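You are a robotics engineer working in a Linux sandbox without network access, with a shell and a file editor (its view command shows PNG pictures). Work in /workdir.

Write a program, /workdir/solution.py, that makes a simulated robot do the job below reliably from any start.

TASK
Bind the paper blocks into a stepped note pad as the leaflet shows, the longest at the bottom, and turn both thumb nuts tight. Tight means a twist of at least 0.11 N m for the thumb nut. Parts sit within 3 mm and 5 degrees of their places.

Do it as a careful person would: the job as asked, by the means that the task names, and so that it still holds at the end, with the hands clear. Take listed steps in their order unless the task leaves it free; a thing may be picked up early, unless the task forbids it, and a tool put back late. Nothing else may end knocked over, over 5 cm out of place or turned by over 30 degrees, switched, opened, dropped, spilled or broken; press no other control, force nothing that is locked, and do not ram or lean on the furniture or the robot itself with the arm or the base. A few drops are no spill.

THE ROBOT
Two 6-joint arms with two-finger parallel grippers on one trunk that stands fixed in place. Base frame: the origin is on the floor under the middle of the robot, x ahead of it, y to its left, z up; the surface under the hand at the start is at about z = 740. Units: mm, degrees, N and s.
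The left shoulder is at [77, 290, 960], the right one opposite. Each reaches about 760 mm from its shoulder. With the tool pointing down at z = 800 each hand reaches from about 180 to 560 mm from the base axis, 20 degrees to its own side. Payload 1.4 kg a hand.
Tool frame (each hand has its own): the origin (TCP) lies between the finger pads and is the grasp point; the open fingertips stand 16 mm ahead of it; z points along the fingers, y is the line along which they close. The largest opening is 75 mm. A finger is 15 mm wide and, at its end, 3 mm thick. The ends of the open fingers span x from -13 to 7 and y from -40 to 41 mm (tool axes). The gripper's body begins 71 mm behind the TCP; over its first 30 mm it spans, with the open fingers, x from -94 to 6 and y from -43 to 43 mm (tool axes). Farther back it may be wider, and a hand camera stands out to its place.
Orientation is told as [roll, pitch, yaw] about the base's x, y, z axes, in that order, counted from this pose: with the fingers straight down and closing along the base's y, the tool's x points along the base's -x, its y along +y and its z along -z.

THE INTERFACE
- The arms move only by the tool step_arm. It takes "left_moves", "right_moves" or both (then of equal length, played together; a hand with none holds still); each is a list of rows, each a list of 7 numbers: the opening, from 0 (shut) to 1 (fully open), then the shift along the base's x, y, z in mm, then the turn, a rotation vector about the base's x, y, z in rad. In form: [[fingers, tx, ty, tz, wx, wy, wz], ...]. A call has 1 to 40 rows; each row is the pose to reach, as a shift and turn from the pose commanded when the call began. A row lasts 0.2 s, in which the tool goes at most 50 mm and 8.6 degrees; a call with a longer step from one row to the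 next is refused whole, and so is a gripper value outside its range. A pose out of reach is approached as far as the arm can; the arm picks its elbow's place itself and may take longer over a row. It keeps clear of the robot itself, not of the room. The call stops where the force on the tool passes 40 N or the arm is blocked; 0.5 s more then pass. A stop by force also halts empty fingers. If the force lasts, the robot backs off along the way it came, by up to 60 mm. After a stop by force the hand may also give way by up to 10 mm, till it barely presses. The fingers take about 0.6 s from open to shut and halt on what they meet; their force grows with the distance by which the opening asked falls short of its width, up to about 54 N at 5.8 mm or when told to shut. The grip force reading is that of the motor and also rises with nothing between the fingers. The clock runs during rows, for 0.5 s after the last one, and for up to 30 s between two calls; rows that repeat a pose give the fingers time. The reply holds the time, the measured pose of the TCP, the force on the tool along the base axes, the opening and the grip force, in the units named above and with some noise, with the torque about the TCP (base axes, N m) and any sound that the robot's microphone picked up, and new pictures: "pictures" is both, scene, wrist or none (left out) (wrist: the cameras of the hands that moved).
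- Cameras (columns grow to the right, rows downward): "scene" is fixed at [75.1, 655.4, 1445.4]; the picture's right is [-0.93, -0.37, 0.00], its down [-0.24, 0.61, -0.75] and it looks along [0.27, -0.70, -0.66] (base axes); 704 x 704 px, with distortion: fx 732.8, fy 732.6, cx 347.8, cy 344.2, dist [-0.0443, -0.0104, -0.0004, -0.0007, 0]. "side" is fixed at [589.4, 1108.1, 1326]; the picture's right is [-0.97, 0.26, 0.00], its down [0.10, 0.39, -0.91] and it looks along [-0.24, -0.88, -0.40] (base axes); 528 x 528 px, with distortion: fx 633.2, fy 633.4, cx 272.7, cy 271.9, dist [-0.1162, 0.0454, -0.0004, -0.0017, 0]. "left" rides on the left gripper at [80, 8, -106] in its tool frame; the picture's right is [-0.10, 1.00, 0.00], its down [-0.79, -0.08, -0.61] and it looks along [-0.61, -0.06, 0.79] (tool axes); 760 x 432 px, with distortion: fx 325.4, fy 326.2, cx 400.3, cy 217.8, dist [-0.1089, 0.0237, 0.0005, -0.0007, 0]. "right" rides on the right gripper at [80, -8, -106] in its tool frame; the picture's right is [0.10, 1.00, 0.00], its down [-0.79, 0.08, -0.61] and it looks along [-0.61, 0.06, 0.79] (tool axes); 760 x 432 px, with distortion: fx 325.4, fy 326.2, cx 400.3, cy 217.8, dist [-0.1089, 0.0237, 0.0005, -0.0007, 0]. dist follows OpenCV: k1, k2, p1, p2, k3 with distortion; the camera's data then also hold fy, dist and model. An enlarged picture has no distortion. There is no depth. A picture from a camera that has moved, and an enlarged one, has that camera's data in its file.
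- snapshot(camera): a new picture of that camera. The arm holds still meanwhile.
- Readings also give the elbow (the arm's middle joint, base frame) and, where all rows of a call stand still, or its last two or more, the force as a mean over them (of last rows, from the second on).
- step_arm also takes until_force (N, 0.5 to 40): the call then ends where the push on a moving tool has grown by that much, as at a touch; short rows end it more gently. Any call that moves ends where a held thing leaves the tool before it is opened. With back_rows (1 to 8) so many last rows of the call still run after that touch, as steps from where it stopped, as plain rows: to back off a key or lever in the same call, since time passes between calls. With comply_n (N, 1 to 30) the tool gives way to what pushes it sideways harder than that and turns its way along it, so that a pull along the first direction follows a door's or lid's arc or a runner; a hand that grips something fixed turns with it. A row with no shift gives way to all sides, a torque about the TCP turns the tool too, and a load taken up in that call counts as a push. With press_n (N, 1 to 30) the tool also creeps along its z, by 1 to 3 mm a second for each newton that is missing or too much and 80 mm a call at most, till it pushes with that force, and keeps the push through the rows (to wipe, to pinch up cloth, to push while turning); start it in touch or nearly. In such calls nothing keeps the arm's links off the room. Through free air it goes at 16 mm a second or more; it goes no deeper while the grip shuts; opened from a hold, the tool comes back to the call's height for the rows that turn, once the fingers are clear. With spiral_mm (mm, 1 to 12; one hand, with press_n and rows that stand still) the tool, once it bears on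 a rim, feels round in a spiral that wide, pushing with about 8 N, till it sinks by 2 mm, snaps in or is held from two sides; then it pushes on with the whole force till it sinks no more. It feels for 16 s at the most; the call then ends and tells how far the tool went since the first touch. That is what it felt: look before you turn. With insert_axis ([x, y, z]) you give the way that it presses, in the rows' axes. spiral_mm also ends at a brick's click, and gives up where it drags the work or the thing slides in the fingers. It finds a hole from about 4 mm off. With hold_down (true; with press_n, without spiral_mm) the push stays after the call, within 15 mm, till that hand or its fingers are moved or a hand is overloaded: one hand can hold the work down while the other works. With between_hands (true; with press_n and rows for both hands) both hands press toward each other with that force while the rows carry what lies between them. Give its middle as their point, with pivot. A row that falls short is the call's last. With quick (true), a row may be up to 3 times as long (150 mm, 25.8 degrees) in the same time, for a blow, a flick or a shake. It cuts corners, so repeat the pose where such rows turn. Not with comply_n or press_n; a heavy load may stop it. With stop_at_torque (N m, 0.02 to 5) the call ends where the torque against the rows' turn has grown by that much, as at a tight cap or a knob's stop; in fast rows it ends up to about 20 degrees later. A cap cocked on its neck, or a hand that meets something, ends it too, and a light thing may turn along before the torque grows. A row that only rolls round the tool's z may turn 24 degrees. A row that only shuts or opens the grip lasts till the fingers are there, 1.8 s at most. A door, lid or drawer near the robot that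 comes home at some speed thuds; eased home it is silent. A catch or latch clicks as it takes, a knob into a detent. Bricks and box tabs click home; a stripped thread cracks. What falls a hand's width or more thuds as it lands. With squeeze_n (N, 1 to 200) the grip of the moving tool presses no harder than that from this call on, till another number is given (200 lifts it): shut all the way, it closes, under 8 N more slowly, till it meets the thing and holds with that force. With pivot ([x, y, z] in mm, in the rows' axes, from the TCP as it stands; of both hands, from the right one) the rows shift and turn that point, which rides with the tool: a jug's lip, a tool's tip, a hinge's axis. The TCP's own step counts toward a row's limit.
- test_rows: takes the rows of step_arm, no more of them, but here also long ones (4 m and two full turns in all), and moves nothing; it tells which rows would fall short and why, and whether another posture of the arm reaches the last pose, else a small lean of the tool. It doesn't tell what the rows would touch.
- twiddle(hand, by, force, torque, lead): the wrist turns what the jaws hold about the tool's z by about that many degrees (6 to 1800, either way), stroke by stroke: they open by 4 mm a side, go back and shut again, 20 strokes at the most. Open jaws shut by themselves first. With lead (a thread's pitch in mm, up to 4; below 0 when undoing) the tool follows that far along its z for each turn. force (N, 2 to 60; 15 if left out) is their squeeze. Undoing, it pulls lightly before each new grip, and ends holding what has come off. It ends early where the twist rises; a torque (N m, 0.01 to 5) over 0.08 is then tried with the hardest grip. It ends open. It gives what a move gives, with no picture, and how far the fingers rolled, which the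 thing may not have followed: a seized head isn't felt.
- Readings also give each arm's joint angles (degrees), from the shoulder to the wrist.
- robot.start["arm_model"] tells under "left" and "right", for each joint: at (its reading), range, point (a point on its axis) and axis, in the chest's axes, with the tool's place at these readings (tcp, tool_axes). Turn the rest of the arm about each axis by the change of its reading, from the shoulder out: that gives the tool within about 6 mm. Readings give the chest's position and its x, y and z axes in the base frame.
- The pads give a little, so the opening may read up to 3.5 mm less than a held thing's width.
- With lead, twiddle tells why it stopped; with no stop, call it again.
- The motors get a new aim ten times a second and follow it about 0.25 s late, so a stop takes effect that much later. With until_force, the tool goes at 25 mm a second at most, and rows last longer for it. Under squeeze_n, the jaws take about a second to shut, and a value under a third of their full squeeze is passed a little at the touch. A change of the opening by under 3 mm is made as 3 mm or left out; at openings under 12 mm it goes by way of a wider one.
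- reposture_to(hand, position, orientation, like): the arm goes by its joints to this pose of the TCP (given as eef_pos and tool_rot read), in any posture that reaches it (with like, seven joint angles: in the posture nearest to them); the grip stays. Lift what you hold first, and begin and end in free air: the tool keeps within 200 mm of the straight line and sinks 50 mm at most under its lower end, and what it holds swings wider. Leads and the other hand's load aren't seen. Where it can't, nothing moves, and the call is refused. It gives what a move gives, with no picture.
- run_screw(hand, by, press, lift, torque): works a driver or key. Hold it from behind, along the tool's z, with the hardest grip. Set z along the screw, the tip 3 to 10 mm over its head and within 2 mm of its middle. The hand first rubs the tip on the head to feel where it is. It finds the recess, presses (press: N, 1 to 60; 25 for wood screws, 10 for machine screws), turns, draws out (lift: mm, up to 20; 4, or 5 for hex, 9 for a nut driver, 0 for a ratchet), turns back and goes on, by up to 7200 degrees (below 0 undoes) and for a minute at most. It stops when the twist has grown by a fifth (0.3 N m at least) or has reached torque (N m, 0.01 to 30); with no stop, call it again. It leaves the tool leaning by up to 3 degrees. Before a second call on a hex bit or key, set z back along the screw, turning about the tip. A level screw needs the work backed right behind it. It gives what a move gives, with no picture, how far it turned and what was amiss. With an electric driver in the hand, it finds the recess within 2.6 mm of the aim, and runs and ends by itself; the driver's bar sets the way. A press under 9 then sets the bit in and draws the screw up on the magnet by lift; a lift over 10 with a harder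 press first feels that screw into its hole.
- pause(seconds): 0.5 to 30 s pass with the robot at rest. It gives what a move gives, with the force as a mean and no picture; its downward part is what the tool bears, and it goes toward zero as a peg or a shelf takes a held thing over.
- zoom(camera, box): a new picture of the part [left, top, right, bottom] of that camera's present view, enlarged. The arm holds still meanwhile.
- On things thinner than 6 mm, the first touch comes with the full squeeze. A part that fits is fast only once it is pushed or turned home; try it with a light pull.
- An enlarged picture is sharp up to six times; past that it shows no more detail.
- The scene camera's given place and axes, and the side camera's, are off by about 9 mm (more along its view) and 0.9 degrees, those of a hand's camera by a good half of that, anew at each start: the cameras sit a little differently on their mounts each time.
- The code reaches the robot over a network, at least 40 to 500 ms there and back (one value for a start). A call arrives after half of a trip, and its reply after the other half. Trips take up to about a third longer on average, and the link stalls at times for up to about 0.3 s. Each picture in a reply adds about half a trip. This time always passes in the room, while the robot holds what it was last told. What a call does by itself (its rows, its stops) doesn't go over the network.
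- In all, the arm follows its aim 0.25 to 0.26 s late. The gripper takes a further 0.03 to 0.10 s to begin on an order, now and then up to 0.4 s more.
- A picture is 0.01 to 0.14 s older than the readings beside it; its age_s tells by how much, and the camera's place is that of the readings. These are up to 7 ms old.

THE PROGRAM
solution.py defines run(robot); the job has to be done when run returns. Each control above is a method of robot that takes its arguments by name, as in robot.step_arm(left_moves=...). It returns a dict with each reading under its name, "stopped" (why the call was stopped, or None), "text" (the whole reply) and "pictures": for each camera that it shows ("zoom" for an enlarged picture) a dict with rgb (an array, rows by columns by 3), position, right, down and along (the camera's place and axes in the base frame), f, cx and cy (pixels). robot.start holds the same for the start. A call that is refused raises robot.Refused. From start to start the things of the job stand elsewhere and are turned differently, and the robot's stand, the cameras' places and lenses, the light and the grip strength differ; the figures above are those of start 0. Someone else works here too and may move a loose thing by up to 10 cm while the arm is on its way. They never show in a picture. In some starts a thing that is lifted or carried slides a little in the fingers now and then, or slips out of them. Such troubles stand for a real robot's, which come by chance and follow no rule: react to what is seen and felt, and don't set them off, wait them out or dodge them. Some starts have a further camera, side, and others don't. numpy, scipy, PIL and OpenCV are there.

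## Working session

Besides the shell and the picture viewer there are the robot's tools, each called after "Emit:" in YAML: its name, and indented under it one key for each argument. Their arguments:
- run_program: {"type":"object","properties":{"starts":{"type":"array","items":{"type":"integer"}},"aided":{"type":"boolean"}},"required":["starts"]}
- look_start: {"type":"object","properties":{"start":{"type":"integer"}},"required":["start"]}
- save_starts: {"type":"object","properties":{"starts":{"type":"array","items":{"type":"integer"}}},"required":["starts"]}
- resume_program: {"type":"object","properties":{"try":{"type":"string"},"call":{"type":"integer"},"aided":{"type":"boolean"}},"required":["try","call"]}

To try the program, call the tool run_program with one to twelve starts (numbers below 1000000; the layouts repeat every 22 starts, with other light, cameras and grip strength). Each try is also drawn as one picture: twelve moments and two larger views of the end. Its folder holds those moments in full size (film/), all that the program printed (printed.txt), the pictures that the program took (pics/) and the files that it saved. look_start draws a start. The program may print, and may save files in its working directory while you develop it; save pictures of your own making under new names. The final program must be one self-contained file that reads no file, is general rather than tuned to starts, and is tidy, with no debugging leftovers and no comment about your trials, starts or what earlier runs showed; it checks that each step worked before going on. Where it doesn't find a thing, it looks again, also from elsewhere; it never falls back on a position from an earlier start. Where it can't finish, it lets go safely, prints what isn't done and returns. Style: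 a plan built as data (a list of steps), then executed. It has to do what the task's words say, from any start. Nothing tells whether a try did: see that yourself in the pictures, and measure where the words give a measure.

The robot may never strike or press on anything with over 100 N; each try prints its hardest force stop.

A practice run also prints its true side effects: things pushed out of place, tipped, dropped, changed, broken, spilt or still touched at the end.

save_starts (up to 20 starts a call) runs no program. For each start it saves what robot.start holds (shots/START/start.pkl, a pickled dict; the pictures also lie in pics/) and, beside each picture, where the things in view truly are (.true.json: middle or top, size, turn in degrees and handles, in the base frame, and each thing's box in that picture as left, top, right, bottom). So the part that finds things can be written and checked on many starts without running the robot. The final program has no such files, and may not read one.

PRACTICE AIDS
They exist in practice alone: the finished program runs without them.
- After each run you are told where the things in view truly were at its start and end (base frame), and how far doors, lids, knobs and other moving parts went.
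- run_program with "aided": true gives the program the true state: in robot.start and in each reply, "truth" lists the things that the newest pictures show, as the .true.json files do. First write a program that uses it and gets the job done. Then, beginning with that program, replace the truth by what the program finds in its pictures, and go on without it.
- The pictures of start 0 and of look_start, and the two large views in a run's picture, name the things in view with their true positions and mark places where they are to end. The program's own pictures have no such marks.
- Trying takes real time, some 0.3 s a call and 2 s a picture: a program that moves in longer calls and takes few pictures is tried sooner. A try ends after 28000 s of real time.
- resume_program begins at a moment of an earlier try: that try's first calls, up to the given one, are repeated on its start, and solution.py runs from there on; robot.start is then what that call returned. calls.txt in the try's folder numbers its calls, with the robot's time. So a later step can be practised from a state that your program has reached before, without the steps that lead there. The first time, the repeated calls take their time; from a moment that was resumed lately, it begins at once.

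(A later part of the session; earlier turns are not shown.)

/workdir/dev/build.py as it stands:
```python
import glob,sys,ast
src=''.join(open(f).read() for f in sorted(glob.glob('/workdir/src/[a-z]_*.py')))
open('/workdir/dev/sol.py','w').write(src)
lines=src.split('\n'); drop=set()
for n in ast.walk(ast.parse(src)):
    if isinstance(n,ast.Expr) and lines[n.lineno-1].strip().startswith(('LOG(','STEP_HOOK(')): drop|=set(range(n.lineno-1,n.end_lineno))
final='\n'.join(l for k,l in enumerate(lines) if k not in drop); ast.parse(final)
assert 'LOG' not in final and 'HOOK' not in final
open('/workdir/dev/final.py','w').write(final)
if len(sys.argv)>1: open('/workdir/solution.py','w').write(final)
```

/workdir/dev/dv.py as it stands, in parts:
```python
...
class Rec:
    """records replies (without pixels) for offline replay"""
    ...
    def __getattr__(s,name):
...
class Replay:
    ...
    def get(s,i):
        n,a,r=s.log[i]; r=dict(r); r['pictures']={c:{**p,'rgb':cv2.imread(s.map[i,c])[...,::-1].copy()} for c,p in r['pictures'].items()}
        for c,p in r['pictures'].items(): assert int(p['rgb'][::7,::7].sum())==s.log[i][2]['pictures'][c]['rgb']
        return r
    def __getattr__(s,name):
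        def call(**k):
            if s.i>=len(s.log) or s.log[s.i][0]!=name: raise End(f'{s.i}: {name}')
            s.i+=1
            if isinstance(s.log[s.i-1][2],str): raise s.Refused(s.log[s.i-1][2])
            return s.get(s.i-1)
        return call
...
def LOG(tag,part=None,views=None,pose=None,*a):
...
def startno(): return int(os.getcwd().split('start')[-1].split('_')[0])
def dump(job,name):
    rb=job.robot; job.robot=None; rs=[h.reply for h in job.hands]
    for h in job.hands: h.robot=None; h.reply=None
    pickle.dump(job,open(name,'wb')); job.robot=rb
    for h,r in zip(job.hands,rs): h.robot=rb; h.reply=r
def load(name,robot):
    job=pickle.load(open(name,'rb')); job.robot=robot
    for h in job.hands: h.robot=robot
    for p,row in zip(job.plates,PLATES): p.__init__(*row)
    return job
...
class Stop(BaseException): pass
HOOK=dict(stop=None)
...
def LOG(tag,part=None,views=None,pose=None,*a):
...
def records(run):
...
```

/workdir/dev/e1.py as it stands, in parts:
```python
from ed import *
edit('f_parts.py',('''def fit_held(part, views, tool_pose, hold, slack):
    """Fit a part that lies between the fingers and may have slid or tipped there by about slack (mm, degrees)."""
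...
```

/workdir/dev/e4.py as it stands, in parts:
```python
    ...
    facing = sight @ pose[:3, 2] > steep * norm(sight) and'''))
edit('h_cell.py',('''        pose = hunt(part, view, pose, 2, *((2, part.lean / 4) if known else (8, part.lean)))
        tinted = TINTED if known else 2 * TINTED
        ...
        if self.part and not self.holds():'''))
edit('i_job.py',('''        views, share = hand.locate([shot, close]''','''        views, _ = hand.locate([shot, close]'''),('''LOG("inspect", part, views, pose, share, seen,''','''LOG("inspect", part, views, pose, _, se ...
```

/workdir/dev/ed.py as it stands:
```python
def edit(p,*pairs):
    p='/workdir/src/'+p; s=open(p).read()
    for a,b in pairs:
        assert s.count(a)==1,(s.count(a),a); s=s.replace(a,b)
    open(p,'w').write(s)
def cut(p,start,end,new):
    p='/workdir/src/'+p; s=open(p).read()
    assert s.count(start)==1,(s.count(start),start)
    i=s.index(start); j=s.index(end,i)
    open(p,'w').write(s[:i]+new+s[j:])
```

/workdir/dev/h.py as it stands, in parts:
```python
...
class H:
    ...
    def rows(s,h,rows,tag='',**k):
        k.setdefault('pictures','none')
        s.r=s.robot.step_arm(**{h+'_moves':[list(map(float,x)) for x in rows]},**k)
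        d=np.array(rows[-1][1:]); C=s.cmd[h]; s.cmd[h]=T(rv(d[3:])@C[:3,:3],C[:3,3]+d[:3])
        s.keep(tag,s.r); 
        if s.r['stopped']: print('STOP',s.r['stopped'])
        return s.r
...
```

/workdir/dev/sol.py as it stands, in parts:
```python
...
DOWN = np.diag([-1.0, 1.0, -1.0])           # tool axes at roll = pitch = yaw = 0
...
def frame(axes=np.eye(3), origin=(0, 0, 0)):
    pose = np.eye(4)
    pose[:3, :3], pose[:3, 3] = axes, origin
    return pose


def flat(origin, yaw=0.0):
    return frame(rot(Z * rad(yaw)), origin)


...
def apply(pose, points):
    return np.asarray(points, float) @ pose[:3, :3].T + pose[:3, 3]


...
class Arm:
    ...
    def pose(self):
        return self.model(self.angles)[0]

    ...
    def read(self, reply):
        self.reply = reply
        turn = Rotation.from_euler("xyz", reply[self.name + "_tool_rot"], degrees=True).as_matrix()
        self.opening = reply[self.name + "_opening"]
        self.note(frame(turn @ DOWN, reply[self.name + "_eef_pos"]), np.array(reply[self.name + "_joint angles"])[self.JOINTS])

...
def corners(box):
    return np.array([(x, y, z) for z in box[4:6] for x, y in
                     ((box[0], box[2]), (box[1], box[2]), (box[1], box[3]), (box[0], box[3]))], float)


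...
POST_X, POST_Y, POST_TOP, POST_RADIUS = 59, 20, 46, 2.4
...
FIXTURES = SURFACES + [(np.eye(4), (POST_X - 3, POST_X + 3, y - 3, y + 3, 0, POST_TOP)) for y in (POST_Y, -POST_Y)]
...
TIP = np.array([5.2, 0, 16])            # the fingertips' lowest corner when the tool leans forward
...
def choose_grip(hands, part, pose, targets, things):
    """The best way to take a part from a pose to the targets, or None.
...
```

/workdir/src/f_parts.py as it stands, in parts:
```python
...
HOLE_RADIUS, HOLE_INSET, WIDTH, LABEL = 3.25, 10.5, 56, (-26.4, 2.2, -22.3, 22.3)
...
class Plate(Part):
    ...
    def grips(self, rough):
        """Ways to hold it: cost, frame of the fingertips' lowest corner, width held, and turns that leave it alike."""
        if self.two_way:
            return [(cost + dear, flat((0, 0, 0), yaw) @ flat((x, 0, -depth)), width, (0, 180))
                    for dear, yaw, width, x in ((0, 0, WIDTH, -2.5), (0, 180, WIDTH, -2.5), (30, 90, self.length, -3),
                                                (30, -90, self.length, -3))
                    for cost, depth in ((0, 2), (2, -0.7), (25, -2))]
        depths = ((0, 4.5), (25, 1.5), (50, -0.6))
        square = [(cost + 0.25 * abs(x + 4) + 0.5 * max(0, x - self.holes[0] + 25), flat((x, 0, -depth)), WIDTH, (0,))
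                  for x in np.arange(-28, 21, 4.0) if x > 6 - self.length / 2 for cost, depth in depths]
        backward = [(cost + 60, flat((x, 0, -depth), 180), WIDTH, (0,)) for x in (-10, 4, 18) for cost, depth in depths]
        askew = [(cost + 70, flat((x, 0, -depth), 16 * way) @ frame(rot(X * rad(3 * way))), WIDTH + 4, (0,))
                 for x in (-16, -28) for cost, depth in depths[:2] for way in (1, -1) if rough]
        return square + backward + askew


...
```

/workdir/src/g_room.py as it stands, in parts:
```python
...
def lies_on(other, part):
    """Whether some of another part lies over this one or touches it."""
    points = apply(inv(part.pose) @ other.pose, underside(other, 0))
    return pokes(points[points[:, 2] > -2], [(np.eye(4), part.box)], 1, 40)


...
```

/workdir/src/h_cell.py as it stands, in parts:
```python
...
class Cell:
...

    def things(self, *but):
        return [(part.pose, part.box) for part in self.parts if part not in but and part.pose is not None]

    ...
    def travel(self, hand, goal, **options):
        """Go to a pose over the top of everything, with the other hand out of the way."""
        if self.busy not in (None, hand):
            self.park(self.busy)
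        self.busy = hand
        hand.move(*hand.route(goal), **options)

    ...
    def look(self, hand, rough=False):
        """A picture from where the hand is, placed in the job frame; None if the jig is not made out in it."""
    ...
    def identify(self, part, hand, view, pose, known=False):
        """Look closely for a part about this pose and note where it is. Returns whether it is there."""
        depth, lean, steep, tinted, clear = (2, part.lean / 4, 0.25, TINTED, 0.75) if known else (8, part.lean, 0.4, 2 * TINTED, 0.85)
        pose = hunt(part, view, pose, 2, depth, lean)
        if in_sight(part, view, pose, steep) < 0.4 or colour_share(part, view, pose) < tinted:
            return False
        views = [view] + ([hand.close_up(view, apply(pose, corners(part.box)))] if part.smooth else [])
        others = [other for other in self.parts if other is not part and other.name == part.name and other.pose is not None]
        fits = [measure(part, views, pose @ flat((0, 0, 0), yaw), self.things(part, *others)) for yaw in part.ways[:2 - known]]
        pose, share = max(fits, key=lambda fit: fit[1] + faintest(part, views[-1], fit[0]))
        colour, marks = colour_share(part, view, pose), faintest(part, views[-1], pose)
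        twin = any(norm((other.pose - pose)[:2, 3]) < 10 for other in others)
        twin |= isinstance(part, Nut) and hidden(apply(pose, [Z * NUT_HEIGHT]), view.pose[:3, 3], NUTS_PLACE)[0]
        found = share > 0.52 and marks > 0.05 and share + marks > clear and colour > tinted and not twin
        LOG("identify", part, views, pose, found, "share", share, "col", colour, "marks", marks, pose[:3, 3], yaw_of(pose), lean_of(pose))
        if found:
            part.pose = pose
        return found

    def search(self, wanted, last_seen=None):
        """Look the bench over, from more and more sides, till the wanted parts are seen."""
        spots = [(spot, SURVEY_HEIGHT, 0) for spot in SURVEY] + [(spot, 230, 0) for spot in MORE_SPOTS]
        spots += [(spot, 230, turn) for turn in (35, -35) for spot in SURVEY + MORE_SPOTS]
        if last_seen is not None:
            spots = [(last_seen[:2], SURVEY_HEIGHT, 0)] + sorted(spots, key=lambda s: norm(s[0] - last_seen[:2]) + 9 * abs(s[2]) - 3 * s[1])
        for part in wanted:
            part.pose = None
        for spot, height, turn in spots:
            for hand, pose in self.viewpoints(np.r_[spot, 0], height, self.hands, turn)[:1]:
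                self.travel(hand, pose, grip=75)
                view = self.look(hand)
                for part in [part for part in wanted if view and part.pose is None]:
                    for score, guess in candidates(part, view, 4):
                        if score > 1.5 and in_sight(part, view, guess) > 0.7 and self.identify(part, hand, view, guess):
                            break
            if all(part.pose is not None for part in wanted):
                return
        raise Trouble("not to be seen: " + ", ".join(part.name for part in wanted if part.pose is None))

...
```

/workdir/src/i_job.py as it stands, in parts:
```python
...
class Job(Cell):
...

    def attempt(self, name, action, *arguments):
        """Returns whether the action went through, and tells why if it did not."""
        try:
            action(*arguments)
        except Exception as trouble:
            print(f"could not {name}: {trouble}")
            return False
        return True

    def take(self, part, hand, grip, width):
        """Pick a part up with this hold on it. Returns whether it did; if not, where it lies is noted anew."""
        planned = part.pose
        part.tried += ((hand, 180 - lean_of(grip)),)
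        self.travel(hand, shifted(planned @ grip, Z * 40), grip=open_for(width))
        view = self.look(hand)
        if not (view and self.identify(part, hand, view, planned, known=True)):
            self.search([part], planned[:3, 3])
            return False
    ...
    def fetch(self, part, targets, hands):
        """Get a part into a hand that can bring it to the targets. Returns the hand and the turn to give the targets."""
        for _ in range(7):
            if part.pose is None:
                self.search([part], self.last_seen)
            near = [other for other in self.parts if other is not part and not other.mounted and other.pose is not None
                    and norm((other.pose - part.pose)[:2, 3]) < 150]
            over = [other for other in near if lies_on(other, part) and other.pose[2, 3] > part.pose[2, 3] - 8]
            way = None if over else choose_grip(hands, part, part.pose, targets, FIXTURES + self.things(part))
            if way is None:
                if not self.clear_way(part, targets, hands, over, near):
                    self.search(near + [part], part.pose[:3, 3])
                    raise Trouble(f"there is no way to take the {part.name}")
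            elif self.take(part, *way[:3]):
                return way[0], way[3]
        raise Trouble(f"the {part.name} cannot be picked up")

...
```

View /tmp/a.jpg

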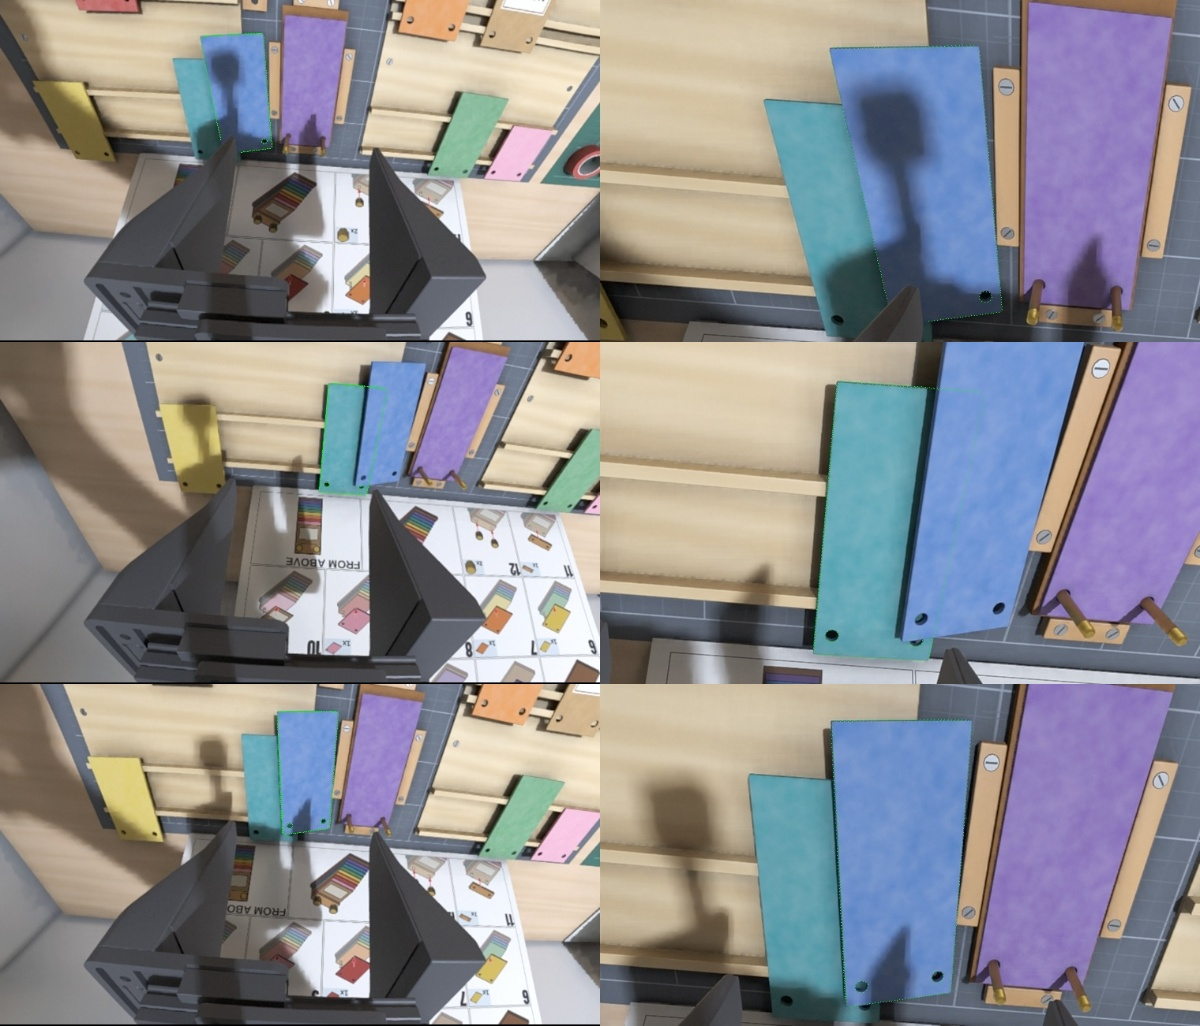

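```bash
cd /workdir/dev; cat > e5.py <<'E'
from ed import *
edit('f_parts.py',('''        return square + backward + askew
''','''        rolled = [(cost + 80 + abs(roll) + abs(x) / 2, flat((x, 0, -depth - WIDTH / 2 * np.tan(rad(abs(roll))))) @ frame(rot(X * rad(roll))),
                   WIDTH - 3, (0,)) for x in np.arange(10 - self.length / 2, self.length / 2, 9) for cost, depth in depths[1:]
                  for roll in (0, 5, -5, 10, -10, 17, -17, 25, -25) if rough]
        return square + backward + askew + rolled
'''))
edit('h_cell.py',('''        found = share > 0.52 and marks > 0.05 and share + marks > clear and colour > tinted and not twin
''','''        sunk = apply(pose, corners(part.box))[:, 2].min() < -4
        found = share > 0.52 and marks > 0.05 and share + marks > clear and colour > tinted and not (twin or sunk)
'''),('''                self.travel(hand, pose, grip=75)
                view = self.look(hand)
                for part in [''','''                view = self.attempt("look from there", self.travel, hand, pose, grip=75) and self.look(hand)
                for part in ['''),
('''    def things(self, *but):''','''    def attempt(self, name, action, *arguments, **options):
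        """Returns whether the action went through, and tells why if it did not."""
        try:
            action(*arguments, **options)
        except Exception as trouble:
            print(f"could not {name}: {trouble}")
            return False
        return True

    def things(self, *but):'''))
cut('i_job.py','    def attempt(self','    def take(self','')
edit('i_job.py',('''            over = [other for other in near if lies_on(other, part) and other.pose[2, 3] > part.pose[2, 3] - 8]
''','''            over = [other for other in near if lies_on(other, part) and not lies_on(part, other)]
            near = [other for other in near if not lies_on(part, other)]
'''))
E
sed -n 1,20p ed.py; grep -n "def lies_on" -A5 ../src/g_room.py
```

```text
def edit(p,*pairs):
    p='/workdir/src/'+p; s=open(p).read()
    for a,b in pairs:
        assert s.count(a)==1,(s.count(a),a); s=s.replace(a,b)
    open(p,'w').write(s)
def cut(p,start,end,new):
    p='/workdir/src/'+p; s=open(p).read()
    assert s.count(start)==1,(s.count(start),start)
    i=s.index(start); j=s.index(end,i)
    open(p,'w').write(s[:i]+new+s[j:])
95:def lies_on(other, part):
96-    """Whether some of another part lies over this one or touches it."""
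97-    points = apply(inv(part.pose) @ other.pose, underside(other, 0))
98-    return pokes(points[points[:, 2] > -2], [(np.eye(4), part.box)], 1, 40)
99-
100-
```

```bash
cd /workdir/dev; python3 - <<'E'
s=open('e5.py').read()
i=s.index("edit('i_job.py',('''            over =")
s=s[:i]+"""edit('i_job.py',('''            way = None if over else choose_grip(''','''            near = [other for other in near if other in over or not lies_on(part, other)]
            way = None if over else choose_grip('''))
"""
open('e5.py','w').write(s)
E
python3 e5.py; python3 build.py; cat > inj.py <<'E'
"""dev only: drop what is carried, once per chosen step"""
from dv import *
import dv
INJ=dict(steps=set(),job=None,index=None,seed=0,again=0)
_hook=sol.STEP_HOOK
def hook(job,index,name):
    INJ.update(job=job,index=index+HOOK.get('first',0)); HOOK['n']=0; _hook(job,index,name)
    if HOOK.get('until') is not None and INJ['index']>HOOK['until']: raise Stop()
sol.STEP_HOOK=hook
_lower=sol.Job.lower_onto_posts
def lower(self,hand,seat,depth):
    INJ['armed']=INJ['index'] in INJ['steps']; INJ['steps'].discard(INJ['index'])
    return _lower(self,hand,seat,depth)
sol.Job.lower_onto_posts=lower
_choose=sol.choose_grip
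def choose(hands,part,pose,targets,things):
    t=time.time(); r=_choose(hands,part,pose,targets,things)
    if r is None and pose is part.pose:
        LOG('nogrip',part,None,None,len(targets),'%.0fs'%(time.time()-t)); dump(INJ['job'],'nogrip%02d.pkl'%INJ['index'])
    return r
sol.choose_grip=choose
class Dropper(Rec):
    def step_arm(s,**k):
        key=[x for x in k if x.endswith('_moves')][0]; rows=k[key]
        if INJ.get('armed') and len(rows)>=5 and rows[0][0]==0:
            INJ['armed']=False; rng=np.random.default_rng([startno(),INJ['index'],INJ['seed']])
            j=int(rng.uniform(0.15,1)*(len(rows)-3)); rows=[list(r) for r in rows]+[list(rows[-1]) for _ in range(5)]
            for r in rows[j:j+3]: r[0]=0.9 if INJ['index']<12 else 0.4
            k[key]=rows[:40]; LOG('DROP',None,None,None,j,len(rows)-5)
        return Rec.__getattr__(s,'step_arm')(**k)
E
cat > ../solution.py <<'E'
import sys; sys.path.insert(0,'/workdir/dev')
from inj import *
def run(robot):
    first=(2,2,2,4,4,6,6,8,10,11,12,12)[startno()%12]
    INJ['steps']=set(range(first,14)); HOOK.update(stop=None,most=4,until=13)
    try: sol.run(Dropper(robot))
    except Stop: pass
E
cat > t5.py <<'E'
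from dv import *
class R: pass
job=load('../runs/044_start135/job03.pkl',R()); blue=job.plates[1]
rec=[r for r in records('044_start135') if r[1]==42][0]; blue.pose=rec[5]
for targets in ([flat(np.array([POST_X,0,job.level])-blue.holes)],[]):
    t=time.time(); w=choose_grip(job.hands,blue,blue.pose,targets,FIXTURES+job.things(blue)); print(time.time()-t, w and (w[0].name,apply(w[1],TIP),w[2],Rotation.from_matrix((blue.pose@w[1])[:3,:3]@DOWN).as_euler('xyz',degrees=True)))
E
python3 t5.py
```

```text
0.2955610752105713 None
0.3714723587036133 ('right', array([28. ,  0. , -1.5]), 53, array([-17.73, -11.02,   6.93]))
```

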